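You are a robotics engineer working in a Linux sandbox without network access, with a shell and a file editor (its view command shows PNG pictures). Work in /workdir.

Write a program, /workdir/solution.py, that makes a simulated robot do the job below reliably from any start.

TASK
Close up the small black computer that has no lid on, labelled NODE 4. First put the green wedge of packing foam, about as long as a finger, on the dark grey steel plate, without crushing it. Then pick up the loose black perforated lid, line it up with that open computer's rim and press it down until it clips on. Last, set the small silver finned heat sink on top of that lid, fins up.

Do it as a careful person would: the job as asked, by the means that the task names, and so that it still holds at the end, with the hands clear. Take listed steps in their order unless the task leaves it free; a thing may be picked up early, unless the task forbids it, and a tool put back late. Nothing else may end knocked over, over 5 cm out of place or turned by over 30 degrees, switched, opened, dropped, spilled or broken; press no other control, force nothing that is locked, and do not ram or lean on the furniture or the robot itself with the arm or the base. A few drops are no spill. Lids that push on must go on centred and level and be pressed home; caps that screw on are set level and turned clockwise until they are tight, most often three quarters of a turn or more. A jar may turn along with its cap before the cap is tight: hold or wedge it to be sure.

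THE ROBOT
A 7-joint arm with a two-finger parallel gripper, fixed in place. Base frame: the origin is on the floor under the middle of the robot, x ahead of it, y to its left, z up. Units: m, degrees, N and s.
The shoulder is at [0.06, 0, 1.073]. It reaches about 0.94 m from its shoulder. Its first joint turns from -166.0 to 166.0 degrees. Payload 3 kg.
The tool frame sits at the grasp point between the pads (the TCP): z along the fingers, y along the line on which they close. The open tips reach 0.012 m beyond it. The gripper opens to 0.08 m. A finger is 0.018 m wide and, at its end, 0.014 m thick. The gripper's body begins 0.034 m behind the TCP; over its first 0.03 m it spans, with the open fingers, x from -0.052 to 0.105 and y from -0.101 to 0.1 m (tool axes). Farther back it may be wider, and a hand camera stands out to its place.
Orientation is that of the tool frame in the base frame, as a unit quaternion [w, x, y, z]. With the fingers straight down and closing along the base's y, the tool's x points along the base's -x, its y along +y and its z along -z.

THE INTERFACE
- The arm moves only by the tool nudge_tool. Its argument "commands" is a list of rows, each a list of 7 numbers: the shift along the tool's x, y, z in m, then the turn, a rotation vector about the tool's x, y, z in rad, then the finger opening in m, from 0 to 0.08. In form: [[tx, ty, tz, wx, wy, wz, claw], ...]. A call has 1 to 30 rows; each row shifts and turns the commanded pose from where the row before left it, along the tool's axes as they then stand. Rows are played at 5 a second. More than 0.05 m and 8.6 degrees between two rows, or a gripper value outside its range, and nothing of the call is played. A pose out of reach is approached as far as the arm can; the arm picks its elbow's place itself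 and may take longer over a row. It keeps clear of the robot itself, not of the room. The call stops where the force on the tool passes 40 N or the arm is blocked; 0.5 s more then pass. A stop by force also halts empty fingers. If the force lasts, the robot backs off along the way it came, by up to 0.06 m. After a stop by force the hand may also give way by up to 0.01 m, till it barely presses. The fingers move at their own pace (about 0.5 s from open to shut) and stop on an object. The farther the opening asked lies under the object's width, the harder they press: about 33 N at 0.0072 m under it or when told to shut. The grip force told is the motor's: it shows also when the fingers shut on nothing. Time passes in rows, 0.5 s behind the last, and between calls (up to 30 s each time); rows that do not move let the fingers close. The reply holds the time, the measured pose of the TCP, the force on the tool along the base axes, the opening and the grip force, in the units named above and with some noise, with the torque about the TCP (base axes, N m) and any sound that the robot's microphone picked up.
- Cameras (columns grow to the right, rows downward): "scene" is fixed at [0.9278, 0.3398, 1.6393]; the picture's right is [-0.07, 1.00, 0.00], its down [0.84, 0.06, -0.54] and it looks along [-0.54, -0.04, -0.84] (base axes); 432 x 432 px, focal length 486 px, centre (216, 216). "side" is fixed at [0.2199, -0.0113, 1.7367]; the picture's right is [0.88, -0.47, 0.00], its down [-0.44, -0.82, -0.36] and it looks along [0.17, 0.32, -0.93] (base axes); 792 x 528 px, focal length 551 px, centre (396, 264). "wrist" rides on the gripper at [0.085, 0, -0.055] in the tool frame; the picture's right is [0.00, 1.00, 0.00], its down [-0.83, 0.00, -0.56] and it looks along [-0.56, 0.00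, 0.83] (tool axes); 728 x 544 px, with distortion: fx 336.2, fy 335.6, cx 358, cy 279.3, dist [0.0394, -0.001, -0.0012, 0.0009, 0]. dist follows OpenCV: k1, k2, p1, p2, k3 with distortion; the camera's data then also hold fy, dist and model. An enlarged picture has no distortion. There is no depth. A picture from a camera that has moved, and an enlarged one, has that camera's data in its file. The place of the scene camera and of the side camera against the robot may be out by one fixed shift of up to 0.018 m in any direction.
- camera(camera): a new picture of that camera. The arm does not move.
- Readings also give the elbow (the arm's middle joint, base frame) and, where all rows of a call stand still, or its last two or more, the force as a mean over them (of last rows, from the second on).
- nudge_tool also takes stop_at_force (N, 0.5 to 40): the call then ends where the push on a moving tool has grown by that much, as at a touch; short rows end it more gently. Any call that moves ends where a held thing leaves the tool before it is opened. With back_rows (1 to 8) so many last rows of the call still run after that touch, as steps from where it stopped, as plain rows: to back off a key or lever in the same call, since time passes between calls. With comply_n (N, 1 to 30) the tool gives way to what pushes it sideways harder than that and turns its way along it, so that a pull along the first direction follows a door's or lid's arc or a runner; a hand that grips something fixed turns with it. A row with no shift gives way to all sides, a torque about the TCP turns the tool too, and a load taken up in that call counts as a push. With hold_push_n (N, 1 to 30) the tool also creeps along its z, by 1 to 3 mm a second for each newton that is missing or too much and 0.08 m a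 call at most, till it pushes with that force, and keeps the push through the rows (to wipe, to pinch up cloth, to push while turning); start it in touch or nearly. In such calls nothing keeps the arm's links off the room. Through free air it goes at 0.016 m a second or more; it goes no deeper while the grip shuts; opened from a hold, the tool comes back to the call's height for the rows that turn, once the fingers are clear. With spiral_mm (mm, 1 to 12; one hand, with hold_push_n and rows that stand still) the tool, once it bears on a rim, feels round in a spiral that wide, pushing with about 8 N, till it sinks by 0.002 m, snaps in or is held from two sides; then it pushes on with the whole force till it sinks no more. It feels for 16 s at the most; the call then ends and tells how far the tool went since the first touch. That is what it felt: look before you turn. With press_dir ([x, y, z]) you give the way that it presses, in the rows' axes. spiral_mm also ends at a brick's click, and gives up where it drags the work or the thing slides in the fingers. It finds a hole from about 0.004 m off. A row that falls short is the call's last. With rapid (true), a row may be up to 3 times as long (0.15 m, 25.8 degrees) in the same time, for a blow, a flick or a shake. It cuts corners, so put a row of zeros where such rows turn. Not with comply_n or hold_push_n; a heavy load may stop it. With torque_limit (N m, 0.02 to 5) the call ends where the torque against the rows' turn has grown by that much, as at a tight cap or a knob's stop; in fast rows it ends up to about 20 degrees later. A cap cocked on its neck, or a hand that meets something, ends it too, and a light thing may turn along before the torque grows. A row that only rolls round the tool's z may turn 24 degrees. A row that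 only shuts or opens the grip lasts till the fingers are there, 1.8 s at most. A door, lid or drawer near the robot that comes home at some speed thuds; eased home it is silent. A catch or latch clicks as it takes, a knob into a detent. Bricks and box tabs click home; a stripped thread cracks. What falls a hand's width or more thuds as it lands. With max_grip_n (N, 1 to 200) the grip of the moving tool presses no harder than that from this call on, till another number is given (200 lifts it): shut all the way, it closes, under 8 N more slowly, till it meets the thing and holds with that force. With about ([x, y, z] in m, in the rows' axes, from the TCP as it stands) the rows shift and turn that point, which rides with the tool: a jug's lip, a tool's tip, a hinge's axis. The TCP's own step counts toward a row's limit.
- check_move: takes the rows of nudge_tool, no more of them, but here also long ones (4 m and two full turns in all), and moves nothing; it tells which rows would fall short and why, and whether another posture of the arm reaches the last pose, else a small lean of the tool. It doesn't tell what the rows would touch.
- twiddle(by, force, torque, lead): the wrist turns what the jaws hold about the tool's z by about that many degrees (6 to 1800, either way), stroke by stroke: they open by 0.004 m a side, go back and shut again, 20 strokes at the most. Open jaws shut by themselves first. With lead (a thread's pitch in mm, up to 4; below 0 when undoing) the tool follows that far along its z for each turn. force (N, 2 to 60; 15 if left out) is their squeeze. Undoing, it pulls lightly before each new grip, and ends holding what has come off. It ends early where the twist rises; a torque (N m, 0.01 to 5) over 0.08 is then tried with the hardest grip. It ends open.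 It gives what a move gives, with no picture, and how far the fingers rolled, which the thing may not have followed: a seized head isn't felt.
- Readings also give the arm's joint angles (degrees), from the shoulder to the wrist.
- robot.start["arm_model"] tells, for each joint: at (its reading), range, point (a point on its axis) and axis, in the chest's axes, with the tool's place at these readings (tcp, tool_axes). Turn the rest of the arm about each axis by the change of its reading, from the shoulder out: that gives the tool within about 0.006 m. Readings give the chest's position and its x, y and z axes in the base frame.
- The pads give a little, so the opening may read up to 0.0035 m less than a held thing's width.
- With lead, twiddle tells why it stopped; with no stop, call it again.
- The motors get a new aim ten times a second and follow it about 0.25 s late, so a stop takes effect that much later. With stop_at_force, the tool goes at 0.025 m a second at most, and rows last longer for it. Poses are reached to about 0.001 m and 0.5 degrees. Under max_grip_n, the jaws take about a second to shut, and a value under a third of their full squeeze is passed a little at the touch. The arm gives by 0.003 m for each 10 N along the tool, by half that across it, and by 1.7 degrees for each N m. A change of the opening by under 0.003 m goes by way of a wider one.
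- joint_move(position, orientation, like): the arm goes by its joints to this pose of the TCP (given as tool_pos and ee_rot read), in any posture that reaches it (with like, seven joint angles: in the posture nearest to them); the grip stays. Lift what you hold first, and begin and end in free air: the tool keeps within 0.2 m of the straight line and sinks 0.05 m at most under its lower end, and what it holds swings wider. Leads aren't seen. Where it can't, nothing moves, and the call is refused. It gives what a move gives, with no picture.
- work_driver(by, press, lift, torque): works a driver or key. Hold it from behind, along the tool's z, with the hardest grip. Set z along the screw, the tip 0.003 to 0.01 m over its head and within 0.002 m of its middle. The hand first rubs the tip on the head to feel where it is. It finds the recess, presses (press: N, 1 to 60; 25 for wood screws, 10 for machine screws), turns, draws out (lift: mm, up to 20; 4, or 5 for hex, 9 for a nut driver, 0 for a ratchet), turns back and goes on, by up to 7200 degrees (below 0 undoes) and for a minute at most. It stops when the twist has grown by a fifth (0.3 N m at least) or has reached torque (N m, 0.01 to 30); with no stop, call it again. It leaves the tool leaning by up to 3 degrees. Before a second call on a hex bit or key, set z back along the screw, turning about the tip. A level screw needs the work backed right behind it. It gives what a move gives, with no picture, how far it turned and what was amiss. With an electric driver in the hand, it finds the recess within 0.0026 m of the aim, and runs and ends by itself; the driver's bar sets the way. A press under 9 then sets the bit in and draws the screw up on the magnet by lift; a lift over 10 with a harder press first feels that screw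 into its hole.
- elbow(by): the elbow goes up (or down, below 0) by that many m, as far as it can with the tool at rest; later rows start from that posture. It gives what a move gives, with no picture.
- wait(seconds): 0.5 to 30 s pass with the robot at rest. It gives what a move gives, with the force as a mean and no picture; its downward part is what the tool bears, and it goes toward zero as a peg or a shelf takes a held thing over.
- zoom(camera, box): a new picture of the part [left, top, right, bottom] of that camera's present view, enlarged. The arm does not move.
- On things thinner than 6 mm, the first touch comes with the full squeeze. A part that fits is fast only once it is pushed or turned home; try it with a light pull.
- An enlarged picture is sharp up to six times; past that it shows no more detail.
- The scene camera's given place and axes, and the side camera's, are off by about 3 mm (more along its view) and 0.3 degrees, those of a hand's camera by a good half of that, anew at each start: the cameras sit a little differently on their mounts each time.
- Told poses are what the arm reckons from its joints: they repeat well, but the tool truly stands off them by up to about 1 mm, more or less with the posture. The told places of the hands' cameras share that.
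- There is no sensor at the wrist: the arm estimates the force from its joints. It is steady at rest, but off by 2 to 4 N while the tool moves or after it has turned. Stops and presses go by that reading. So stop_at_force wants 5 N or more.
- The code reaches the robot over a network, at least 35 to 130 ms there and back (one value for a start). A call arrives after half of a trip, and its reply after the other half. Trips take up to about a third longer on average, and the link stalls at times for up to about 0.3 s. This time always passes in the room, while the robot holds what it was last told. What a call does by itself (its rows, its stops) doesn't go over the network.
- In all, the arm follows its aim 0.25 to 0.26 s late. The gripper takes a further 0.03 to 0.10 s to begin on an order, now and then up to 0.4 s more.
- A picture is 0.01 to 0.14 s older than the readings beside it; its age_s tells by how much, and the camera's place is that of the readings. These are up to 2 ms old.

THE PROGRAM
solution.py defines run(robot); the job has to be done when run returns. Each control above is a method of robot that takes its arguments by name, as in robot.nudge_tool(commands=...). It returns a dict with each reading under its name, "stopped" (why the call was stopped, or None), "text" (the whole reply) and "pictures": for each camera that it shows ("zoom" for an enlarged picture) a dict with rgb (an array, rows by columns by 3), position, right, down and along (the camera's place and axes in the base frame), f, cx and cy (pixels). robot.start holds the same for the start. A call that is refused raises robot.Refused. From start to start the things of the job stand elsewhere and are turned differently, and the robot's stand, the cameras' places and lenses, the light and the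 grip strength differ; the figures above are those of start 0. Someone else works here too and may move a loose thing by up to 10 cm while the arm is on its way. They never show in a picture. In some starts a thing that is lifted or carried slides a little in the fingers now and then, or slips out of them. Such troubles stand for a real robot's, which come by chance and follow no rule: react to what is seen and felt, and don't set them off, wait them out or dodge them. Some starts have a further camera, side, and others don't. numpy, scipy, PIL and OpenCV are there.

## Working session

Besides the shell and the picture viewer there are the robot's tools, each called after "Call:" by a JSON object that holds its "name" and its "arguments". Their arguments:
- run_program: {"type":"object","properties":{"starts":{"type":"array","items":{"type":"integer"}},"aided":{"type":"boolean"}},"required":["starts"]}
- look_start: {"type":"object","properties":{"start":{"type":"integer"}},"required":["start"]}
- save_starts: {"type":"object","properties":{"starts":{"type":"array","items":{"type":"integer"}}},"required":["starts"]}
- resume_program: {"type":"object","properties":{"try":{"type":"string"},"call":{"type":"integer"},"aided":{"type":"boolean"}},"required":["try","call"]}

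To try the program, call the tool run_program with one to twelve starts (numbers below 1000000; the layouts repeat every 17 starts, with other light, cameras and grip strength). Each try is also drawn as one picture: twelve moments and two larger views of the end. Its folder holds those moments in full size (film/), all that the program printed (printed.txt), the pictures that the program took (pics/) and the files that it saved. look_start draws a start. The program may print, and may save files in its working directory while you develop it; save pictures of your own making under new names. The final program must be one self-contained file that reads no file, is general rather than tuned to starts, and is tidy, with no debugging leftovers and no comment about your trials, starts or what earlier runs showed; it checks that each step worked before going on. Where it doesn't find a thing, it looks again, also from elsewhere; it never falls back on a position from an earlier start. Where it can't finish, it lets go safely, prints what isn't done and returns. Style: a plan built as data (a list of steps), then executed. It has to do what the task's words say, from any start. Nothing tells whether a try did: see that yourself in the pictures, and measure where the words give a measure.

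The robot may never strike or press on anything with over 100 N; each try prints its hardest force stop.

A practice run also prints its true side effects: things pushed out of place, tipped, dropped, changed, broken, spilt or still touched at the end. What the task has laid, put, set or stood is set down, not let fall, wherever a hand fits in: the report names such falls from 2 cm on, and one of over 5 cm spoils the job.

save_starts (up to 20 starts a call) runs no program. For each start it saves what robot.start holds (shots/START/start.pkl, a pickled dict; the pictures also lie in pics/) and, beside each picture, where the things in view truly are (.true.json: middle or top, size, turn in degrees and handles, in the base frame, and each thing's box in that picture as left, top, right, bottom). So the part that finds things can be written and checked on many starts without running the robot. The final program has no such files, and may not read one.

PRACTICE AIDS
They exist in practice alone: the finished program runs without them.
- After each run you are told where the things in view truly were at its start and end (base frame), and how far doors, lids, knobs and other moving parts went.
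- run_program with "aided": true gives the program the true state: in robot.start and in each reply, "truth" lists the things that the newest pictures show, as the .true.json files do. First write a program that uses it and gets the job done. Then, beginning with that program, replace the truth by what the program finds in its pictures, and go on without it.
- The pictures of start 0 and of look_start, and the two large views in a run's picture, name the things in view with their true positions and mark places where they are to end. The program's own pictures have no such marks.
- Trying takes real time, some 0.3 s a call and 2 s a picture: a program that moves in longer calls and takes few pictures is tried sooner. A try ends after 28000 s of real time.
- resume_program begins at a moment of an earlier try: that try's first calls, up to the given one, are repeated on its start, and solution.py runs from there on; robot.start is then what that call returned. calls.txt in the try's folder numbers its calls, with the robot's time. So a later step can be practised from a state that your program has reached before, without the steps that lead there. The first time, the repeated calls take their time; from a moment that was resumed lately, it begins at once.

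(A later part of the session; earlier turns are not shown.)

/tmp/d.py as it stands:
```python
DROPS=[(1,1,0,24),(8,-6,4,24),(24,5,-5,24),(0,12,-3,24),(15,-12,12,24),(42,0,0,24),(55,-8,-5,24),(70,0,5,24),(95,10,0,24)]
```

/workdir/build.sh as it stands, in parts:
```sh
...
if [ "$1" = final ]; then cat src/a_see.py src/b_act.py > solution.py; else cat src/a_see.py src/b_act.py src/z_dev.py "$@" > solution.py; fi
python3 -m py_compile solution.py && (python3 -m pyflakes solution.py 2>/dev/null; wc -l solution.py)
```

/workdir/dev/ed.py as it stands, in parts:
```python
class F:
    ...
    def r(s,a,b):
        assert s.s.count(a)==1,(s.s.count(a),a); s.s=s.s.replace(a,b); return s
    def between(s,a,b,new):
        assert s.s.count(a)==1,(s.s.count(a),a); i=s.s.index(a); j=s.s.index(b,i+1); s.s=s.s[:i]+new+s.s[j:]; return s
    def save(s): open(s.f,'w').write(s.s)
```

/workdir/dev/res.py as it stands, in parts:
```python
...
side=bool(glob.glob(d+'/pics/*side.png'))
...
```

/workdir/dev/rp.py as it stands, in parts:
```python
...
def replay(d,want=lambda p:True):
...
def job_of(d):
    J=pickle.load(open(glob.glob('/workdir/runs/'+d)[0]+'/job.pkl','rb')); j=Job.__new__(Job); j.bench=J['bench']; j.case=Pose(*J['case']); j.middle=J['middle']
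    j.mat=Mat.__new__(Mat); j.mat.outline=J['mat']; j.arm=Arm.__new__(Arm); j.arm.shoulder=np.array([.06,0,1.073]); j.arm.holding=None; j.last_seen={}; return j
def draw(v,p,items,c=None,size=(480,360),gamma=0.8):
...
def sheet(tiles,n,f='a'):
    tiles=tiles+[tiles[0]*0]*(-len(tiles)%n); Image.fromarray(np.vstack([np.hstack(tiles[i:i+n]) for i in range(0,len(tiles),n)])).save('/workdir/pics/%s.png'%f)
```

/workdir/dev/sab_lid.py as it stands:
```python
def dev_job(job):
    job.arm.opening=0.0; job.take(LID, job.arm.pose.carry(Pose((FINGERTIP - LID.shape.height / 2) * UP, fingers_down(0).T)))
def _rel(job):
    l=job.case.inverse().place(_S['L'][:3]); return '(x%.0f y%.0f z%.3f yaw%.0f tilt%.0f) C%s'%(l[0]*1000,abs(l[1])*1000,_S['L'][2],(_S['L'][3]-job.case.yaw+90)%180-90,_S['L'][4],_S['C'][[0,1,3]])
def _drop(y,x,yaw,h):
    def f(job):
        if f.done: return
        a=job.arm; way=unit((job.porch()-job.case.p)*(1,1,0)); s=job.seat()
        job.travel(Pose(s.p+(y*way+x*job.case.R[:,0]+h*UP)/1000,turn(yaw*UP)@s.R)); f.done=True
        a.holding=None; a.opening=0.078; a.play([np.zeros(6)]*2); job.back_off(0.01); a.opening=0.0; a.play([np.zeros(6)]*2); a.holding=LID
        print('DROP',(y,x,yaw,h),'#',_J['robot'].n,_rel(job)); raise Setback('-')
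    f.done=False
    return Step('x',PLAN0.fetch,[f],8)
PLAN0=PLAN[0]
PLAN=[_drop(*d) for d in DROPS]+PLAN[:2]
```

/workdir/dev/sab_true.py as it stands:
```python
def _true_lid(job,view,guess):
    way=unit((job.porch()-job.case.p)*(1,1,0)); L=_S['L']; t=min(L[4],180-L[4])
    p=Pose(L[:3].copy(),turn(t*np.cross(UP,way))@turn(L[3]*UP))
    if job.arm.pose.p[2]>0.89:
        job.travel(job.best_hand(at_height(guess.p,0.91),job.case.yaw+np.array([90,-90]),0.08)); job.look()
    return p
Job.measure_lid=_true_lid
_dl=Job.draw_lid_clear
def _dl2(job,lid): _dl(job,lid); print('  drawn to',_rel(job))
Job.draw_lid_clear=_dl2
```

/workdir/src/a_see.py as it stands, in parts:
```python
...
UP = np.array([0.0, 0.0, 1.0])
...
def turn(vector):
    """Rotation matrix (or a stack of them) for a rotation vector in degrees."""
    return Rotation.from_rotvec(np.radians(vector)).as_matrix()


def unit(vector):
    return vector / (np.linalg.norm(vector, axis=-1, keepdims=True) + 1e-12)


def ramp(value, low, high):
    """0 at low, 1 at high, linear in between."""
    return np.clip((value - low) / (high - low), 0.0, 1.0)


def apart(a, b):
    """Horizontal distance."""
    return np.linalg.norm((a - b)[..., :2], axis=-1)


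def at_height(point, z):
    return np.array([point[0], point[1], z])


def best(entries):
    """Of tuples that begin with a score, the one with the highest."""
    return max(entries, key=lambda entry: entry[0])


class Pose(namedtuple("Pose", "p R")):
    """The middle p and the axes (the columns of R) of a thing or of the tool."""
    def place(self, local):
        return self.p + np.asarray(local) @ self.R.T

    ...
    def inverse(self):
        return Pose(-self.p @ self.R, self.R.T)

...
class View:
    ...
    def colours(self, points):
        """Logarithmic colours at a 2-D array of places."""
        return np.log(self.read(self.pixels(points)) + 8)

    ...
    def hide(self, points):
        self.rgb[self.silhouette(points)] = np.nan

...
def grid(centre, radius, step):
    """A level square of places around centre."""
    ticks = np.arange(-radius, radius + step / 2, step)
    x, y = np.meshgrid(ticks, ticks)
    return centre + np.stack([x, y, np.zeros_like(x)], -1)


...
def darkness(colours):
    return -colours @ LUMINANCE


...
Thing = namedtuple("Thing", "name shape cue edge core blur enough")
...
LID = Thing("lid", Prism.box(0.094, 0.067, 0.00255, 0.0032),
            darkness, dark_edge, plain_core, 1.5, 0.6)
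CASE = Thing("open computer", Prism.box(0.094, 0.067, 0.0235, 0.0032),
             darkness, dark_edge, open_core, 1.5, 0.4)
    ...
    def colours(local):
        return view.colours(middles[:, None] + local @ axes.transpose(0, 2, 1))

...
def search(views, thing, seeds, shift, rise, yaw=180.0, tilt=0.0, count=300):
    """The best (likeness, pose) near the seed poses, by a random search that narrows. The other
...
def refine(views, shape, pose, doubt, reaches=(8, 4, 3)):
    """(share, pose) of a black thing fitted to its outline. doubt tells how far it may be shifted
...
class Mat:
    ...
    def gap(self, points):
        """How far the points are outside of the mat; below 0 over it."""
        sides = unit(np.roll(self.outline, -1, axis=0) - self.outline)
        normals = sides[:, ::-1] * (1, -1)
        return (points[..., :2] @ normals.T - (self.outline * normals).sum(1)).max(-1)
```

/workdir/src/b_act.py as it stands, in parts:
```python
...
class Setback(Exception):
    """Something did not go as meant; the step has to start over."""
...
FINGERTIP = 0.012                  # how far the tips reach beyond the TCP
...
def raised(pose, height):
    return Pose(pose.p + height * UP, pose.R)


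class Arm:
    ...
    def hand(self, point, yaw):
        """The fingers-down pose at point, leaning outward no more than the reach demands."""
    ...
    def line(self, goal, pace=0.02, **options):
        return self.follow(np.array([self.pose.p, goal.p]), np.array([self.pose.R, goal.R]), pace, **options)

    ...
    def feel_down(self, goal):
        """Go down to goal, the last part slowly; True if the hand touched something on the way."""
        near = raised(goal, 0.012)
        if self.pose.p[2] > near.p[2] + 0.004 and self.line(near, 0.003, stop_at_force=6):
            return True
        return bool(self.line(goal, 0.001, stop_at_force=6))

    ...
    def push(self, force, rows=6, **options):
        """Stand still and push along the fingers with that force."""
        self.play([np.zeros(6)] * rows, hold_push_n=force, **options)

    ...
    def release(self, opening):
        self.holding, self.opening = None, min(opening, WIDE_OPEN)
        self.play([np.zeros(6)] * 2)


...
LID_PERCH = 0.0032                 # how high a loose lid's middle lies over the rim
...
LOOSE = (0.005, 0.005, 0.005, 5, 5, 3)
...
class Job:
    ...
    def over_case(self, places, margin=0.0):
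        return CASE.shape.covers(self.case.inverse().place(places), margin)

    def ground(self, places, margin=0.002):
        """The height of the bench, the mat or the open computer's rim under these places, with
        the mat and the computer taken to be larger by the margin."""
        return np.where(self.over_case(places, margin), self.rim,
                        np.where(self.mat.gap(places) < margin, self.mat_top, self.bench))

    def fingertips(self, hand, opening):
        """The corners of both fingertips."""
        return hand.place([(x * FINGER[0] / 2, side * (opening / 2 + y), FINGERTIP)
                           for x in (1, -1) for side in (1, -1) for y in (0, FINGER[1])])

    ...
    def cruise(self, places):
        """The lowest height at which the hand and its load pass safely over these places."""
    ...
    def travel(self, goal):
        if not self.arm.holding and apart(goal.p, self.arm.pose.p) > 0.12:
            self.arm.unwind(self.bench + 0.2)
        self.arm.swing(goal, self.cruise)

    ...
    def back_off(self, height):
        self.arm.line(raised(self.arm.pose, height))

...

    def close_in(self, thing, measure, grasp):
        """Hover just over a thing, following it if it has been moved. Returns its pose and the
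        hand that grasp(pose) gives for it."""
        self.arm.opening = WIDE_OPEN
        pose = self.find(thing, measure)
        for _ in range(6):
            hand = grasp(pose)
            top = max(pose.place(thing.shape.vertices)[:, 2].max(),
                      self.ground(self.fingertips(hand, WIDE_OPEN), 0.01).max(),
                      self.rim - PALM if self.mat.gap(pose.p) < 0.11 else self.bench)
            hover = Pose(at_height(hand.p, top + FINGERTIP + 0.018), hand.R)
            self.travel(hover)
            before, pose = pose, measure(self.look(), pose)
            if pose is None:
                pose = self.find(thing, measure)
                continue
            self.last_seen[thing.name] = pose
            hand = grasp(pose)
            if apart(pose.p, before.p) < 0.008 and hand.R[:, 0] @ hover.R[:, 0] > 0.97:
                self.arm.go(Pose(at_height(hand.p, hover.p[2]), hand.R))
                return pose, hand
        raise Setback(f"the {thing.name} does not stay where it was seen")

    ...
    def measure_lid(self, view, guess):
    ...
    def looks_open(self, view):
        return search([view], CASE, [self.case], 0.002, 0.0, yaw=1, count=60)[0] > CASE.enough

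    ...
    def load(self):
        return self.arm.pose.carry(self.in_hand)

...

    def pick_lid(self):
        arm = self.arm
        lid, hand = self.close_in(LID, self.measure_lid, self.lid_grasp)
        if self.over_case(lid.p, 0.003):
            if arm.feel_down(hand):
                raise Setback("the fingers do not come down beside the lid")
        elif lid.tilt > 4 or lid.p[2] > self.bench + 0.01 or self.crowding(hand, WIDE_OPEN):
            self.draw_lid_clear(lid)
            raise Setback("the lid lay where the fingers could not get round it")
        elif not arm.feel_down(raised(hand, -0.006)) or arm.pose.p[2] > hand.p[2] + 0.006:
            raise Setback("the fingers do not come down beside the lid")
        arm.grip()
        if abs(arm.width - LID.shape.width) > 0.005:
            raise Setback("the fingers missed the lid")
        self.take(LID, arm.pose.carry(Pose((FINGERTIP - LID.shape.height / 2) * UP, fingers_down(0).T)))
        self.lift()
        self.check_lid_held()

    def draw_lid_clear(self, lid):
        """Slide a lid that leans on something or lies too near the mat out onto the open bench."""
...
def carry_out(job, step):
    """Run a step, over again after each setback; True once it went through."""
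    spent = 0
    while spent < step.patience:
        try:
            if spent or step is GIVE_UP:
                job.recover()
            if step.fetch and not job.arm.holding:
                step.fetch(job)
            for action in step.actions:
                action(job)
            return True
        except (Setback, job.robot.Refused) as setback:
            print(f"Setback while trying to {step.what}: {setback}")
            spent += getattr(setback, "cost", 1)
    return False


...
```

Call:
{"name": "resume_program", "arguments": {"try": "021_start16", "call": 45, "aided": true}}

```text
start 16: the program ran to its end; ended at 324 s after 208 calls; force stops 0; side effects: pc4 was pushed out of place; picture: runs/030_start16/film.png
truly, at the start (base frame, m): foam wedge middle [0.535, 0.591, 0.835], turned -46.0 degrees; steel plate middle [0.542, 0.123, 0.782], turned 42.0 degrees; studded computer middle [0.55, 0.596, 0.817], turned 132.0 degrees; heat sink middle [0.173, 0.393, 0.785], turned -114.0 degrees; black computer lid middle [0.375, 0.375, 0.782], turned -45.0 degrees; router power plug middle [0.468, 0.624, 0.813], turned -47.0 degrees; router reset button middle [0.51, 0.647, 0.819], slid to -0.0 (shut 0.0, open 0.001); mini router middle [0.484, 0.663, 0.817], turned -47.0 degrees
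truly, at the end (base frame, m): foam wedge middle [0.548, 0.122, 0.794], turned -169.0 degrees; steel plate middle [0.542, 0.123, 0.782], turned 42.0 degrees; studded computer middle [0.493, 0.504, 0.804], turned 134.0 degrees; heat sink middle [0.173, 0.393, 0.785], turned -114.0 degrees; black computer lid middle [0.416, 0.474, 0.782], turned -46.0 degrees; adapter lead plug middle [0.546, 0.506, 0.819], turned 134.0 degrees; router power plug middle [0.469, 0.624, 0.813], turned -47.0 degrees; mini router middle [0.484, 0.663, 0.817], turned -47.0 degrees
truly, parts that move: router reset button slides from 0 (shut) to 1 (open) mm: -0 at the start, -0 to -0 on the way, -0 at the end; node 2 cooling fan turns from 0 (shut) to 360 (open) degrees: -0 at the start, -0 to -0 on the way, -0 at the end; node 4 power button slides from 0 (shut) to 1 (open) mm: -0 at the start, -0 to -0 on the way, -0 at the end; node 3 power button slides from 0 (shut) to 1 (open) mm: -0 at the start, -0 to -0 on the way, -0 at the end
DROP (1, 1, 0, 24) # 4 (x-0 y2 z0.832 yaw-0 tilt0) C[  0.55    0.596 132.   ]
Setback while trying to x: -
DROP (8, -6, 4, 24) # 26 (x-7 y7 z0.830 yaw4 tilt0) C[  0.55    0.596 132.   ]
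Setback while trying to x: -
Setback while trying to x: the fingers lost their hold on the lid
DROP (24, 5, -5, 24) # 67 (x6 y24 z0.830 yaw-5 tilt0) C[  0.549   0.596 133.   ]
Setback while trying to x: -
DROP (0, 12, -3, 24) # 89 (x11 y0 z0.830 yaw-3 tilt0) C[  0.549   0.596 133.   ]
Setback while trying to x: -
DROP (15, -12, 12, 24) # 111 (x-11 y14 z0.830 yaw12 tilt0) C[  0.556   0.57  145.   ]
Setback while trying to x: -
DROP (42, 0, 0, 24) # 133 (x-1 y42 z0.830 yaw1 tilt0) C[  0.556   0.57  145.   ]
Setback while trying to x: -
  drawn to (x0 y180 z0.782 yaw2 tilt0) C[  0.493   0.503 134.   ]
Setback while trying to x: the lid lay where the fingers could not get round it
Setback while trying to x: the fingers do not come down beside the lid
Setback while trying to x: the fingers do not come down beside the lid
Setback while trying to x: the fingers do not come down beside the lid
Setback while trying to x: the fingers do not come down beside the lid
Setback while trying to x: the fingers do not come down beside the lid
Setback while trying to x: the fingers do not come down beside the lid
Not done: x; x; x; x; clip the lid onto the open computer; see that the lid is on.
clock 321.9 calls 203 bench 0.7801 lens [-0.6102 -1.4975  0.1754]
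```

```bash
cd /workdir && dev/lg 030_start16 1 400 | grep -v '^search\|^refine\|^==' | sed 's/ F \[/ F[/' | cut -c1-170 | grep -E '^ #(1[7-9]|2[0-4]|39|4[0-4]|5[89]|6[0-3]|8[0-5]|10[2-9]|110) '
```

```text
 #17 89.2 4 S6 [0.5502,0.5959,0.8548] F[0.5,0.3,0.6] w 0.0799 0.1 
 #18 92.6 14 S6 [0.5502,0.5956,0.8437] F[-0.4,0.4,-0.2] w 0.0799 0.1 
 #19 94.1 1 {'max_grip_n': 200} [0.5502,0.5956,0.8437] F[-0.1,0.4,-0.1] w 0.066 30.2 
 #20 95.3 3 [0.5502,0.5956,0.8437] F[-0.5,0.1,0.0] w 0.066 30.5 
 #21 96.5 3 [0.5504,0.5962,0.8608] F[-1.2,0.2,-2.0] w 0.066 30.1 L=[0.55,0.597,0.849,-48.0,0.0]
 #23 97.7 2 [0.5481,0.5845,0.8662] F[-0.2,0.5,-0.5] w 0.066 30.0 L=[0.548,0.585,0.855,-44.0,0.0]
 #24 98.8 2 [0.5482,0.5844,0.8662] F[-0.3,0.5,-0.3] w 0.0779 0.0 L=[0.548,0.585,0.83,-44.0,0.0]
 #39 117.0 4 S6 [0.5476,0.5859,0.8529] F[0.2,-1.1,1.3] w 0.0799 0.1 
 #40 120.3 14 S6 [0.5485,0.5842,0.8407] F[-1.0,1.6,0.1] w 0.0799 0.1 
 #41 121.8 1 {'max_grip_n': 200} [0.5487,0.5843,0.8408] F[-0.6,0.8,0.3] w 0.066 30.6 L=[0.548,0.585,0.831,-44.0,1.0]
 #42 123.0 3 [0.5486,0.5843,0.8408] F[-0.5,1.1,0.3] w 0.066 29.5 
 #43 124.4 4 [0.5484,0.5845,0.8616] F[0.2,0.9,-1.5] w 0.066 30.1 L=[0.548,0.585,0.852,-44.0,1.0]
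 #58 141.5 4 S6 [0.528,0.5824,0.8533] F[0.7,-0.1,-0.2] w 0.0799 0.0 
 #59 144.9 14 S6 [0.5278,0.5825,0.8402] F[-0.9,-0.7,0.0] w 0.0799 0.0 
 #60 146.3 1 {'max_grip_n': 200} [0.5279,0.5823,0.8401] F[-0.6,-1.1,-0.7] w 0.066 29.8 C=[0.549,0.596,0.817,133.0,0.0] L=[0.528,0.582,0.831,-53.0,1.0]
 #61 147.6 3 [0.5279,0.5823,0.8401] F[-0.4,-1.3,-0.9] w 0.066 29.9 
 #62 148.9 4 [0.5279,0.5821,0.8618] F[0.4,-1.1,-1.7] w 0.066 29.9 L=[0.528,0.582,0.852,-53.0,1.0]
 #80 169.1 4 S6 [0.5277,0.5834,0.8527] F[0.7,-0.2,0.4] w 0.0799 0.0 
 #81 172.4 14 S6 [0.5268,0.5829,0.8414] F[0.3,0.4,-0.1] w 0.0799 0.0 
 #82 173.9 1 {'max_grip_n': 200} [0.5268,0.5829,0.8413] F[0.3,0.6,-0.2] w 0.066 29.7 L=[0.527,0.583,0.831,-53.0,0.0]
 #83 175.1 3 [0.5268,0.5829,0.8414] F[0.1,0.5,-0.1] w 0.066 30.0 
 #84 176.5 4 [0.5265,0.5827,0.8614] F[-0.1,0.8,-1.2] w 0.066 30.0 L=[0.527,0.583,0.851,-53.0,0.0]
 #102 196.8 4 S6 [0.5409,0.6033,0.8531] F[0.3,-0.5,0.0] w 0.0799 0.1 
 #103 200.2 14 S6 [0.5405,0.6034,0.8395] F[-0.5,0.4,1.6] w 0.0799 0.0 
 #104 201.7 1 {'max_grip_n': 200} [0.5404,0.6034,0.8396] F[-0.4,0.0,1.0] w 0.0667 29.9 C=[0.549,0.594,0.817,131.0,0.0] L=[0.541,0.603,0.831,-51.0,0.0]
 #105 202.9 3 [0.5404,0.6034,0.8396] F[-0.5,-0.2,1.2] w 0.0667 29.7 
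 #106 204.3 4 [0.5411,0.6032,0.8614] F[-0.9,1.9,-1.2] w 0.0667 30.3 C=[0.549,0.594,0.839,131.0,0.0] L=[0.542,0.603,0.853,-51.0,0.0]
 #108 205.8 4 [0.5452,0.577,0.8641] F[-0.2,1.7,-0.7] w 0.0667 30.0 C=[0.556,0.57,0.841,146.0,0.0] L=[0.546,0.576,0.855,-36.0,0.0]
 #109 207.0 2 [0.5452,0.5771,0.8641] F[-0.1,1.8,0.5] w 0.0775 0.0 C=[0.556,0.57,0.817,145.0,0.0] L=[0.546,0.577,0.83,-36.0,0.0]
 #110 208.0 2 [0.545,0.5768,0.8734] F[0.0,1.8,0.0] w 0.0775 0.0 
```

```bash
cd /workdir/dev && python3 - <<'EOF'
from rp import *
z=[pickle.load(open(f,'rb')) for f in glob.glob('/workdir/runs/0[12][671]_*/job.pkl')]
print('rim err',np.sort(list({round((j['case'][0][2]+0.01175-0.8285)*1000,2) for j in z})))
j=job_of('030_start16'); T=[]
for p,v in replay('030_start16',lambda p:'close_in' in p['tag'] and p['n']<103):
    j.case=Pose(*map(np.array,p['case'])); L=p['S']['L']
    print(p['n'],p['tool'].p,L, round(search([v], CASE, [j.case], 0.002, 0.0, yaw=1, count=60)[0],2))
    if p['n'] in (11,13,15,33,35,37,52,54,56): T.append(draw(v,p,[(CASE,j.case)],None,(480,360),0.6))
sheet(T,3)
EOF
```

```text
rim err [-1.51 -0.92 -0.78 -0.62 -0.57 -0.4  -0.31 -0.28 -0.09 -0.07  0.06  0.13  0.21  0.24  0.3   0.48  0.52  0.94  0.95  1.58  1.61 20.5 ]
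11 [0.55 0.59 0.92] [  0.55   0.6    0.83 -48.     0.  ] 0.0
13 [0.55 0.6  0.91] [  0.55   0.6    0.83 -48.     0.  ] 0.0
15 [0.55 0.6  0.86] [  0.55   0.6    0.83 -48.     0.  ] 0.0
33 [0.55 0.58 0.92] [  0.55   0.58   0.83 -44.     0.  ] 0.0
35 [0.55 0.59 0.91] [  0.55   0.58   0.83 -44.     0.  ] 0.0
37 [0.55 0.58 0.86] [  0.55   0.58   0.83 -44.     0.  ] 0.0
52 [0.55 0.58 0.92] [  0.53   0.58   0.83 -53.     0.  ] 0.47
54 [0.55 0.58 0.91] [  0.53   0.58   0.83 -53.     0.  ] 0.19
56 [0.53 0.58 0.86] [  0.53   0.58   0.83 -53.     0.  ] 0.27
74 [0.53 0.58 0.92] [  0.53   0.58   0.83 -53.     0.  ] 0.21
76 [0.53 0.58 0.91] [  0.53   0.58   0.83 -53.     0.  ] 0.05
78 [0.53 0.58 0.86] [  0.53   0.58   0.83 -53.     0.  ] 0.16
96 [0.54 0.6  0.92] [  0.54   0.6    0.83 -51.     0.  ] 0.14
98 [0.54 0.6  0.91] [  0.54   0.6    0.83 -51.     0.  ] 0.0
100 [0.54 0.6  0.86] [  0.54   0.6    0.83 -51.     0.  ] 0.2
```

View /workdir/pics/a.png

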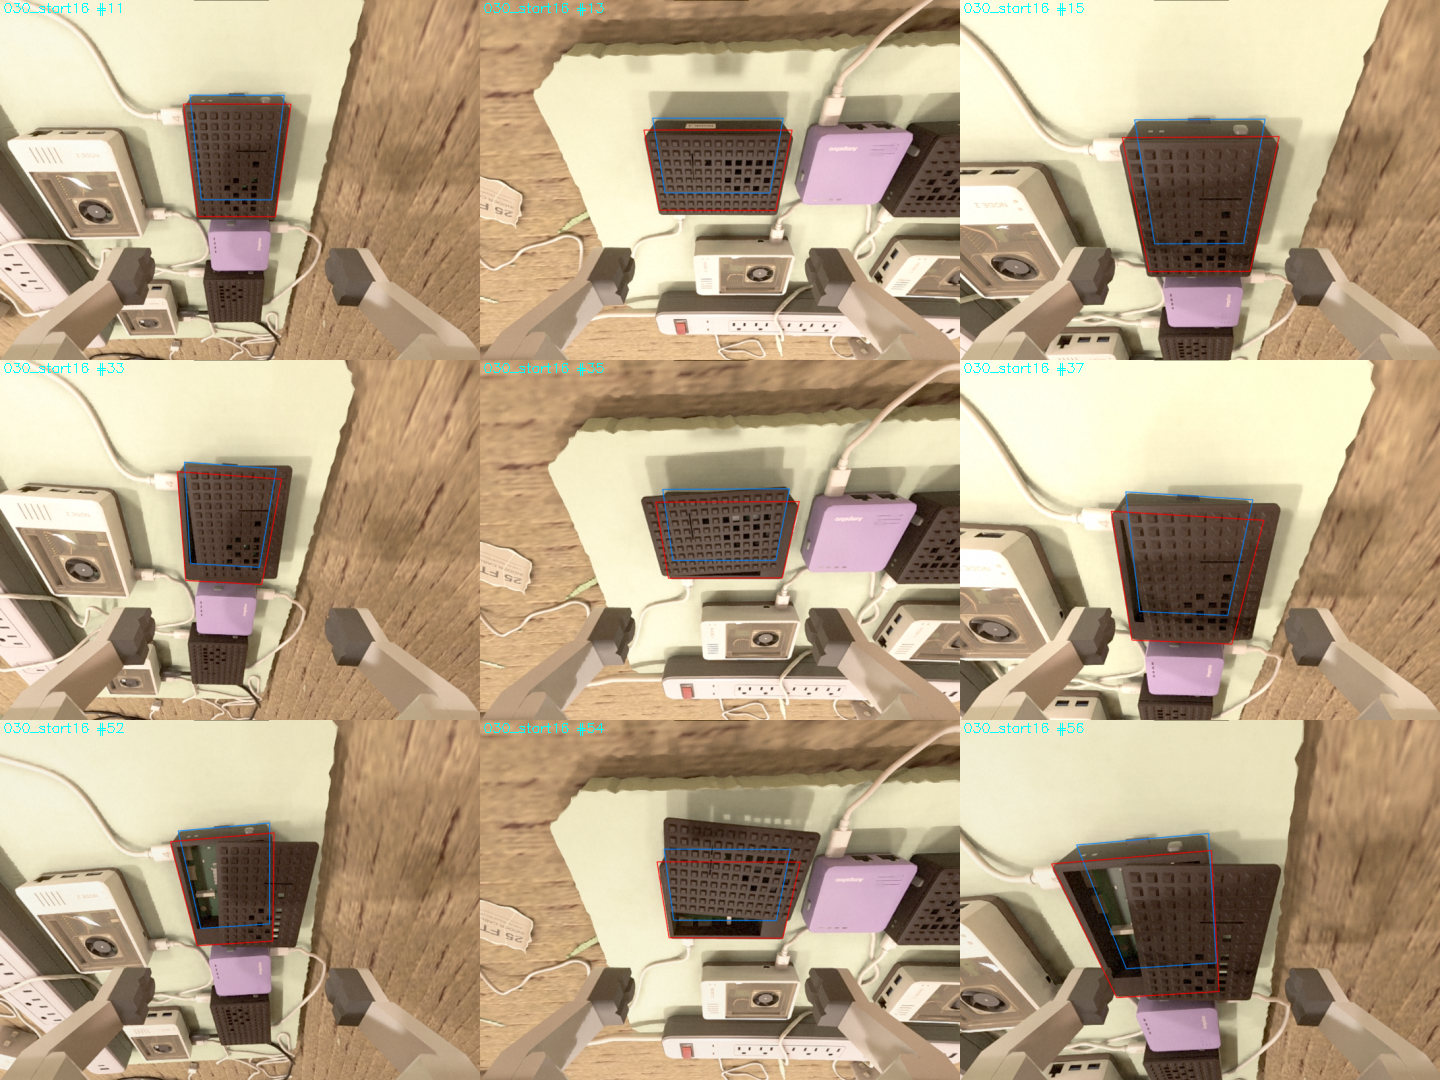

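```bash
cd /workdir/dev && cat > /tmp/e.py <<'EOF'
from ed import F
f=F('a_see.py')
f.r('''def steel_edge(''','''def overhang_edge(inside, outside):
    """The edge of a black thing that lies on another one, which is blanked out."""
    black_inside, black_outside = (ramp(darkness(colours), -4.7, -4.2) for colours in (inside, outside))
    return np.nan_to_num(black_inside, nan=1.0) * np.nan_to_num(1 - black_outside, nan=0.8)


def steel_edge(''')
f.r('''def plain_core(''','''def any_core(core, rim):
    return np.ones(core.shape[:2])


def plain_core(''')
f.r('''CASE = Thing(''','''LID_ON_RIM = LID._replace(edge=overhang_edge, core=any_core, enough=0.75)
CASE = Thing(''').save()
f=F('b_act.py')
f.between('''        covered = not self.looks_open(view)''','''    def looks_open''','''        is_open = self.looks_open(view)
        view.hide(self.case.place(CASE.shape.vertices))
        way = self.front()

        def lying(distances, z, slope):
            axes = turn(slope * np.cross(UP, way)) @ self.case.R
            return [Pose(at_height(self.case.p + distance * way, z), axes) for distance in distances]

        if is_open:
            score, pose = best(
                search([view], LID, lying((0.06, 0.08), self.bench + 0.002 + rise * LID.shape.width / 2,
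                                          np.degrees(np.arcsin(rise))), 0.012, 0.003, yaw=15, tilt=6)
                for rise in (0.0, 0.4, 0.65, 0.85))
            share, pose = refine([view], LID.shape, pose, LOOSE)
            if min(score, share) > LID.enough:
                return pose
        score, pose = search([view], LID_ON_RIM, lying((0, 0.012, 0.024), self.rim + LID_PERCH, 0), 0.01, 0.0, yaw=12)
        juts_out = apart(pose.p, self.case.p) > 0.015
        return pose if score > LID_ON_RIM.enough and (juts_out or not is_open) else None

''')
f.between('''    def porch(self''','''    def cruise(''','''    def front(self):
        """The direction from the computer, square to its length, to the robot's side."""
        return min((side * self.case.R[:, 1] for side in (1, -1)),
                   key=lambda way: apart(self.case.p + 0.15 * way, self.arm.shoulder))

    def porch(self):
        """A place on the open bench in front of the computer: between the two there is only mat."""
        places = self.case.p + np.outer(np.arange(0, 0.5, 0.005), self.front())
        return at_height(places[np.argmax(self.mat.gap(places) > 0.11)], self.bench)

''')
f.r('''        way = unit((self.porch() - self.case.p) * (1, 1, 0))
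''','''        arm, way = self.arm, self.front()
''')
f.between('''        hand = self.arm.hand(tip + rise * UP''','''    def check_lid_held''','''        hand = arm.hand(tip + rise * UP, np.degrees(np.arctan2(-way[1], -way[0])))
        self.travel(Pose(at_height(hand.p, arm.pose.p[2]), hand.R))
        arm.release(0.02)
        felt = arm.feel_down(raised(hand, -0.002)) or arm.feel_down(raised(hand, -0.016))
        if not felt or arm.pose.p[2] - FINGERTIP > self.rim - 0.004:
            raise Setback("the lid is not felt where it was seen")
        distance = max(0.05, 0.115 - self.mat.gap(lid.p))
        arm.line(Pose(arm.pose.p + distance * way, hand.R), distance / 28, hold_push_n=6)
        arm.push(2, 2)
        self.last_seen[LID.name] = Pose(lid.p + distance * way, lid.R)
        self.back_off(0.02)

''')
f.r('''            if arm.feel_down(hand):
                raise Setback("the fingers do not come down beside the lid")''','''            if arm.feel_down(raised(hand, -0.001 * min(self.lid_misses, 2))):
                raise Setback("the fingers do not come down beside the lid")''')
f.r('''            raise Setback("the fingers missed the lid")''','''            self.lid_misses += 1
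            raise Setback("the fingers missed the lid")''')
f.r('''        self.wedge_clearance = 0.004 ''','''        self.lid_misses = 0
        self.wedge_clearance = 0.004 ''').r("LID_PERCH = 0.0032","LID_PERCH = 0.0033")
f.save()
EOF
python3 - < /tmp/e.py; cd ..; sed -i 's/^    if job.arm.pose.p\[2\]>0.89:/    if L[2]>0.829: p.p[2]=job.rim+LID_PERCH\n&/' dev/sab_true.py
echo 'DROPS=[(31,-4,8,24),(38,0,0,24),(46,5,0,24),(55,-8,-8,24),(70,0,5,24),(82,0,-10,24),(95,10,0,24)]' > /tmp/d.py; python3 dev/res.py 021_start16 45 4 /tmp/d.py dev/sab_lid.py dev/sab_true.py; sed -i 's/print(f"Setback while trying to {step.what}: {setback}")/str(setback)=="-" or print("  SB", setback)/' solution.py
sed -i 's|^python3 -m py_compile|[ "$1" = final ] \|\| sed -i '"'"'s/print(f"Setback while trying to {step.what}: {setback}")/str(setback)=="-" or print("  SB", job.robot.n, setback)/'"'"' solution.py\n&|' build.sh; cat build.sh
```

```text
1491 solution.py
#!/bin/bash
# ./build.sh [final | extra dev files...]
cd /workdir
if [ "$1" = final ]; then cat src/a_see.py src/b_act.py > solution.py; else cat src/a_see.py src/b_act.py src/z_dev.py "$@" > solution.py; fi
[ "$1" = final ] || sed -i 's/print(f"Setback while trying to {step.what}: {setback}")/str(setback)=="-" or print("  SB", job.robot.n, setback)/' solution.py
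python3 -m py_compile solution.py && (python3 -m pyflakes solution.py 2>/dev/null; wc -l solution.py)
```

Call:
{"name": "resume_program", "arguments": {"try": "021_start16", "call": 45, "aided": true}}

```text
start 16: the program ran to its end; ended at 309 s after 147 calls; force stops 0; side effects: none; picture: runs/031_start16/film.png
truly, at the start (base frame, m): foam wedge middle [0.535, 0.591, 0.835], turned -46.0 degrees; steel plate middle [0.542, 0.123, 0.782], turned 42.0 degrees; studded computer middle [0.55, 0.596, 0.817], turned 132.0 degrees; heat sink middle [0.173, 0.393, 0.785], turned -114.0 degrees; black computer lid middle [0.375, 0.375, 0.782], turned -45.0 degrees; router power plug middle [0.468, 0.624, 0.813], turned -47.0 degrees; router reset button middle [0.51, 0.647, 0.819], slid to -0.0 (shut 0.0, open 0.001); mini router middle [0.484, 0.663, 0.817], turned -47.0 degrees
truly, at the end (base frame, m): foam wedge middle [0.548, 0.122, 0.794], turned -169.0 degrees; steel plate middle [0.542, 0.123, 0.782], turned 42.0 degrees; studded computer middle [0.551, 0.598, 0.817], turned 133.0 degrees; heat sink middle [0.173, 0.393, 0.785], turned -114.0 degrees; black computer lid middle [0.517, 0.564, 0.823], turned -47.0 degrees; router power plug middle [0.469, 0.624, 0.813], turned -47.0 degrees; mini router middle [0.484, 0.663, 0.817], turned -47.0 degrees
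truly, parts that move: router reset button slides from 0 (shut) to 1 (open) mm: -0 at the start, -0 to -0 on the way, -0 at the end; node 2 cooling fan turns from 0 (shut) to 360 (open) degrees: -0 at the start, -0 to -0 on the way, -0 at the end; node 4 power button slides from 0 (shut) to 1 (open) mm: -0 at the start, -0 to -0 on the way, -0 at the end; node 3 power button slides from 0 (shut) to 1 (open) mm: -0 at the start, -0 to -0 on the way, -0 at the end
  SB the fingers lost their hold on the lid
DROP (31, -4, 8, 24) # 23 (x-4 y31 z0.830 yaw8 tilt0) C[  0.55    0.596 132.   ]
DROP (38, 0, 0, 24) # 45 (x-1 y45 z0.823 yaw-0 tilt30) C[  0.55    0.596 132.   ]
  SB the lid is not felt where it was seen
  SB the lid is not felt where it was seen
  SB the lid is not felt where it was seen
  SB the lid is not felt where it was seen
  SB the lid is not felt where it was seen
  SB the lid is not felt where it was seen
  SB the lid is not felt where it was seen
Not done: x; x; x; x; x; x; clip the lid onto the open computer; see that the lid is on.
clock 304.1 calls 142 bench 0.7801 lens [-0.6102 -1.4975  0.1754]
```

```bash
cd /workdir/dev && cat > /tmp/e.py <<'EOF'
from ed import F
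f=F('b_act.py')
f.r("tip = lid.p + 0.012 * unit(","tip = lid.p + 0.022 * unit(")
f.save()
EOF
python3 - < /tmp/e.py; cd ..
echo 'DROPS=[(38,0,0,24),(48,5,0,24),(60,-8,-8,24),(75,0,5,24),(90,0,-10,24),(115,10,0,24)]' > /tmp/d.py; python3 dev/res.py 021_start16 45 4 /tmp/d.py dev/sab_lid.py dev/sab_true.py; cd dev; python3 - <<'EOF'
from rp import *
for d in sorted(glob.glob('/workdir/runs/0[12][71]_*')):
    j=job_of(os.path.basename(d)); print(os.path.basename(d)[4:],'%.0f'%(apart(j.porch(),j.case.p)*1000-110),end='; ')
EOF
```

```text
1491 solution.py
start0 85; start1 75; start11 80; start12 80; start13 85; start15 75; start2 75; start8 75; start9 100; start10 95; start11 85; start14 80; start15 75; start16 80; start6 80; start7 80; start11 85; 
```

Call:
{"name": "resume_program", "arguments": {"try": "021_start16", "call": 45, "aided": true}}

```text
start 16: the program ran to its end; ended at 518 s after 256 calls; force stops 0; side effects: none; picture: runs/032_start16/film.png
truly, at the start (base frame, m): foam wedge middle [0.535, 0.591, 0.835], turned -46.0 degrees; steel plate middle [0.542, 0.123, 0.782], turned 42.0 degrees; studded computer middle [0.55, 0.596, 0.817], turned 132.0 degrees; heat sink middle [0.173, 0.393, 0.785], turned -114.0 degrees; black computer lid middle [0.375, 0.375, 0.782], turned -45.0 degrees; router power plug middle [0.468, 0.624, 0.813], turned -47.0 degrees; router reset button middle [0.51, 0.647, 0.819], slid to -0.0 (shut 0.0, open 0.001); mini router middle [0.484, 0.663, 0.817], turned -47.0 degrees
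truly, at the end (base frame, m): foam wedge middle [0.548, 0.122, 0.794], turned -169.0 degrees; steel plate middle [0.542, 0.123, 0.782], turned 42.0 degrees; studded computer middle [0.55, 0.596, 0.817], turned 132.0 degrees; heat sink middle [0.173, 0.393, 0.785], turned -114.0 degrees; black computer lid middle [0.477, 0.524, 0.795], turned -46.0 degrees; router power plug middle [0.469, 0.624, 0.813], turned -47.0 degrees; mini router middle [0.484, 0.663, 0.817], turned -47.0 degrees
truly, parts that move: router reset button slides from 0 (shut) to 1 (open) mm: -0 at the start, -0 to -0 on the way, -0 at the end; node 2 cooling fan turns from 0 (shut) to 360 (open) degrees: -0 at the start, -0 to -0 on the way, -0 at the end; node 4 power button slides from 0 (shut) to 1 (open) mm: -0 at the start, -0 to -0 on the way, -0 at the end; node 3 power button slides from 0 (shut) to 1 (open) mm: -0 at the start, -0 to -0 on the way, -0 at the end
DROP (38, 0, 0, 24) # 4 (x4 y120 z0.782 yaw-1 tilt0) C[  0.55    0.596 132.   ]
  drawn to (x3 y184 z0.782 yaw-1 tilt0) C[  0.55    0.596 132.   ]
  SB 23 the lid lay where the fingers could not get round it
DROP (48, 5, 0, 24) # 40 (x3 y116 z0.782 yaw6 tilt0) C[  0.55    0.596 132.   ]
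  drawn to (x3 y186 z0.782 yaw6 tilt0) C[  0.55    0.596 132.   ]
  SB 59 the lid lay where the fingers could not get round it
  SB 73 the fingers lost their hold on the lid
  drawn to (x-1 y194 z0.782 yaw2 tilt0) C[  0.55    0.596 132.   ]
  SB 92 the lid lay where the fingers could not get round it
DROP (60, -8, -8, 24) # 109 (x-7 y120 z0.782 yaw6 tilt0) C[  0.55    0.596 132.   ]
  drawn to (x-8 y184 z0.782 yaw6 tilt0) C[  0.55    0.596 132.   ]
  SB 128 the lid lay where the fingers could not get round it
DROP (75, 0, 5, 24) # 145 (x-4 y95 z0.796 yaw2 tilt26) C[  0.55    0.596 132.   ]
  drawn to (x-4 y95 z0.796 yaw2 tilt26) C[  0.55    0.596 132.   ]
  SB 164 the lid lay where the fingers could not get round it
  drawn to (x-4 y98 z0.796 yaw2 tilt25) C[  0.55    0.596 132.   ]
  SB 178 the lid lay where the fingers could not get round it
  drawn to (x-4 y98 z0.796 yaw2 tilt24) C[  0.55    0.596 132.   ]
  SB 192 the lid lay where the fingers could not get round it
  drawn to (x-4 y99 z0.795 yaw2 tilt24) C[  0.55    0.596 132.   ]
  SB 206 the lid lay where the fingers could not get round it
  drawn to (x-4 y99 z0.795 yaw2 tilt24) C[  0.55    0.596 132.   ]
  SB 220 the lid lay where the fingers could not get round it
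  drawn to (x-4 y101 z0.795 yaw2 tilt23) C[  0.55    0.596 132.   ]
  SB 234 the lid lay where the fingers could not get round it
  drawn to (x-4 y101 z0.795 yaw2 tilt23) C[  0.55    0.596 132.   ]
  SB 248 the lid lay where the fingers could not get round it
Not done: x; x; x; clip the lid onto the open computer; see that the lid is on.
clock 513.5 calls 251 bench 0.7801 lens [-0.6102 -1.4975  0.1754]
```

```bash
cd /workdir && dev/lg 032_start16 1 600 | grep -v '^search\|^refine\|^==' | sed 's/ F \[/ F[/' | cut -c1-170 | grep -E '^ #(1[89]|2[0-3]|15[7-9]|16[0-4]|17[4-8]) '; sed -n '193,197p' runs/032_start16/calls.txt
```

```text
 #18 92.9 2 [0.4418,0.5018,0.8344] F[-1.1,-1.3,-1.1] w 0.0205 0.2 
 #19 95.9 12 S6 [0.4416,0.5024,0.8042] F[-0.5,-0.1,1.4] w 0.0205 0.1 
 #20 99.2 14 S6 [0.4414,0.5024,0.796] F[0.2,-0.1,0.1] w 0.0205 0.1 TOUCH 
 #21 105.8 30 {'hold_push_n': 6} [0.3921,0.4567,0.7959] F[3.5,2.1,5.5] w 0.0205 0.0 L=[0.412,0.474,0.782,-49.0,1.0]
 #22 106.8 2 {'hold_push_n': 2} [0.3914,0.4558,0.7961] F[2.4,1.0,2.2] w 0.0205 0.1 L=[0.411,0.473,0.782,-49.0,0.0]
 #23 108.0 3 [0.3902,0.455,0.8139] F[0.2,0.5,-2.2] w 0.0205 0.0 
 #157 316.3 2 [0.481,0.5285,0.8583] F[0.2,-0.1,-0.8] w 0.0799 0.0 
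 #158 319.9 15 [0.4665,0.5145,0.8585] F[-1.6,1.1,-2.5] w 0.0799 0.0 
 #159 321.3 2 [0.4666,0.5144,0.8584] F[-1.8,1.2,-2.2] w 0.0201 0.1 
 #160 325.3 17 S6 [0.4667,0.5144,0.8117] F[0.3,-0.9,1.0] w 0.0201 0.1 
 #161 328.1 12 S6 [0.4663,0.5142,0.8052] F[0.7,-0.8,1.3] w 0.0201 0.0 TOUCH 
 #162 334.7 30 {'hold_push_n': 6} [0.3974,0.4516,0.7921] F[4.5,2.7,6.3] w 0.0201 0.0 
 #163 335.6 2 {'hold_push_n': 2} [0.3961,0.4507,0.792] F[2.9,0.4,3.0] w 0.0201 0.1 
 #164 336.9 3 [0.3955,0.4501,0.8106] F[2.0,-0.5,-1.2] w 0.0201 0.0 
 #174 354.7 17 S6 [0.4667,0.514,0.8116] F[-0.5,-0.2,1.1] w 0.0201 0.0 
 #175 357.4 12 S6 [0.4659,0.515,0.806] F[0.0,-0.9,0.7] w 0.0201 0.0 TOUCH 
 #176 363.9 30 {'hold_push_n': 6} [0.3956,0.4504,0.7919] F[1.8,2.4,4.4] w 0.0201 0.1 L=[0.479,0.526,0.796,-46.0,25.0]
 #177 364.9 2 {'hold_push_n': 2} [0.3956,0.4505,0.7919] F[2.5,2.2,2.5] w 0.0201 0.3 
 #178 366.1 3 [0.3951,0.4504,0.8117] F[-0.4,1.1,-1.1] w 0.0201 0.0 
193 302.0 s nudge_tool
194 302.8 s nudge_tool
195 303.6 s nudge_tool
196 304.4 s nudge_tool
197 305.6 s nudge_tool
```

```bash
cd /workdir/dev && cat > /tmp/e.py <<'EOF'
from ed import F
f=F('b_act.py')
f.between('''    def draw_lid_clear''','''    def check_lid_held''','''    def draw_lid_clear(self, lid):
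        """Draw the lid toward the open bench: if it leans, with the fingertips behind it, and if
        it lies flat, with the fingertips on top."""
        arm, way = self.arm, self.front()
        top = lid.place(LID.shape.vertices)[:, 2].max()
        behind = LID.shape.width / 2 * np.cos(np.radians(lid.tilt)) + 0.015 if lid.tilt > 12 else 0.0
        if top < self.rim + 0.005:
            behind = min(behind, (lid.p - self.case.p) @ way - CASE.shape.width / 2 - 0.013)
        hand = arm.hand(at_height(lid.p - behind * way, arm.pose.p[2]), np.degrees(np.arctan2(-way[1], -way[0])))
        self.travel(hand)
        arm.release(0.02)
        floor = max(self.ground(self.fingertips(hand, 0.02)).max() + 0.0015, top - 0.012)
        on_top = arm.feel_down(Pose(at_height(hand.p, floor + FINGERTIP - (0 if behind > 0 else 0.004)), hand.R))
        if on_top and arm.pose.p[2] - FINGERTIP > self.rim - 0.003:
            raise Setback("the lid is not felt where it was seen")
        distance = 0.05 if behind > 0 else max(0.05, 0.115 - self.mat.gap(lid.p))
        goal = Pose(arm.pose.p + distance * way, hand.R)
        if on_top:
            arm.line(goal, distance / 28, hold_push_n=6)
            arm.push(2, 2)
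        else:
            arm.line(goal, 0.004, stop_at_force=8)
        self.last_seen[LID.name] = Pose(lid.p + 0.7 * distance * way, lid.R)
        self.back_off(0.02)

''')
f.between('''        def lying(distances''','''        score, pose = search([view], LID_ON_RIM''','''        def lying(distance, slope, floor=None):
            axes, middle = turn(slope * np.cross(UP, way)), self.case.p + distance * way
            to_foot = axes @ way * LID.shape.width / 2
            floor = floor or self.ground(middle + to_foot * (slope > 0))
            return Pose(at_height(middle, floor + LID_PERCH - to_foot[2]), axes @ self.case.R)

        if is_open:
            score, pose = best(search([view], LID, [lying(distance, slope)], 0.01, 0.003, yaw=15, tilt=6, count=200)
                               for distance in (0.04, 0.07, 0.09) for slope in (0, 30))
            share, pose = refine([view], LID.shape, pose, LOOSE)
            if min(score, share) > LID.enough and not self.over_case(pose.p):
                return pose
        seeds = [lying(distance, 0, self.rim) for distance in (0, 0.012, 0.024)]
''').r("lying((0, 0.012, 0.024), self.rim + LID_PERCH, 0), 0.01","seeds, 0.01")
f.save()
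EOF
python3 - < /tmp/e.py; cat > w1.py <<'EOF'
from rp import *
for run,hi in (('030_start16',103),('031_start16',75),('032_start16',185))+tuple((r,999) for r in sys.argv[1:]):
  j=job_of(run); last=None
  for p,v in replay(run,lambda p:'close_in' in p['tag'] and 'pick_lid' in p['tag'] and p['n']<hi):
    j.case=Pose(*map(np.array,p['case'])); L=p['S']['L']; l=j.case.inverse().place(L[:3])*1000
    if last is None or np.abs(last-L).max()>1e-4: print('\n',run[:3],p['n'],'x%.0f y%.0f z%.3f t%.0f:'%(l[0],abs(l[1]),L[2],L[4]),end=' ')
    last=L; e=j.measure_lid(v,Pose(L[:3],np.eye(3)))
    print('NONE' if e is None else '(%.0f %.0f %.0f|%.0f %.0f)'%(*((e.p-L[:3])@j.case.R*1000),(e.yaw-L[3]+90)%180-90,e.tilt-L[4]),end=' ')
EOF
python3 w1.py; cd ..
echo 'DROPS=[(75,0,5,24),(37,0,0,12),(66,0,0,4),(90,0,-10,24),(115,10,0,24)]' > /tmp/d.py; python3 dev/res.py 021_start16 45 4 /tmp/d.py dev/sab_lid.py dev/sab_true.py
```

```text
 030 11 x-0 y2 z0.832 t0: (12 2 -1|0 0) (0 1 -1|1 0) (10 1 -1|2 0) 
 030 33 x-7 y7 z0.830 t0: NONE (2 -4 1|-1 0) (-3 -0 1|-1 0) 
 030 52 x4 y24 z0.830 t0: NONE (-3 -19 1|1 0) NONE 
 030 74 x6 y24 z0.830 t0: NONE (-3 -17 1|-1 0) NONE 
 030 96 x11 y0 z0.830 t0: (1 0 1|2 0) (0 3 1|-2 0) (-1 0 1|1 0) 
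 031 8 x-4 y31 z0.830 t0: (-1 -29 1|-9 0) NONE (9 14 -20|-9 20) 
 031 30 x-4 y31 z0.830 t0: (3 4 -13|-3 11) (4 -27 1|-6 0) NONE 
 031 52 x-1 y45 z0.823 t30: (3 5 -10|-1 5) (1 -42 8|0 -30) (1 1 -2|0 -0) 
 031 65 x-2 y45 z0.823 t30: (2 3 -9|-1 4) (2 -42 8|1 -30) (2 4 -7|-0 5) 
 032 11 x4 y120 z0.782 t0: (-5 -8 10|4 12) (1 -0 2|-0 8) (-1 1 -1|0 1) 
 032 27 x3 y184 z0.782 t0: (-1 2 -0|-0 1) (-1 1 -1|-0 0) 
 032 47 x3 y116 z0.782 t0: (-1 -2 2|1 3) (1 -1 0|0 5) (-1 0 -1|0 1) 
 032 63 x3 y186 z0.782 t0: (-1 1 -0|0 1) (-0 1 -1|0 0) 
 032 80 x-1 y148 z0.782 t0: (-1 1 1|-0 1) (0 0 -1|-0 0) (0 1 -1|-0 0) 
 032 96 x-1 y194 z0.782 t0: (-0 1 -1|-0 0) (0 1 -1|-0 0) 
 032 116 x-7 y120 z0.782 t0: (-5 -6 13|3 10) (-1 0 0|-1 6) (-1 1 -1|-1 0) 
 032 132 x-8 y184 z0.782 t0: (-1 2 -0|-1 1) (-0 1 -1|-0 0) 
 032 152 x-4 y95 z0.796 t26: (2 3 -22|1 -11) (-1 -0 0|0 -0) (-0 1 -1|-0 -0) (-9 -69 35|-23 -26) (-0 1 -1|-0 -1) 
 032 182 x-4 y98 z0.796 t25: (-3 5 3|-3 2) (-0 0 -1|-0 -1) 1500 solution.py
```

```bash
cd /workdir/dev && python3 - <<'EOF'
from rp import *
T=[]
for run,ns in (('030_start16',(11,15,33,52,54,56)),('031_start16',(8,54)),('032_start16',(11,152,166,154))):
  j=job_of(run)
  for p,v in replay(run,lambda p:p['n'] in ns):
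    j.case=Pose(*map(np.array,p['case']))
    pl=j.case.place(grid(np.array([0,0,0.015]),0.11,0.0008)); d=darkness(v.colours(pl)); ref=np.nanmedian(d[j.over_case(pl)])
    v.hide(j.case.place(CASE.shape.vertices)); h=np.isnan(v.colours(pl)[...,0])
    im=cv2.applyColorMap(np.uint8(np.clip(np.nan_to_num(ref-d)/2+0.1,0,1)*255),cv2.COLORMAP_JET)[...,::-1].copy(); im[cv2.morphologyEx(np.uint8(h),cv2.MORPH_GRADIENT,np.ones((2,2)))>0]=255
    cv2.putText(im,'%s %d %.2f'%(run[:3],p['n'],ref),(3,12),0,0.45,(0,0,0)); T.append(im)
sheet(T,4)
EOF
```

```text
(no output)
```

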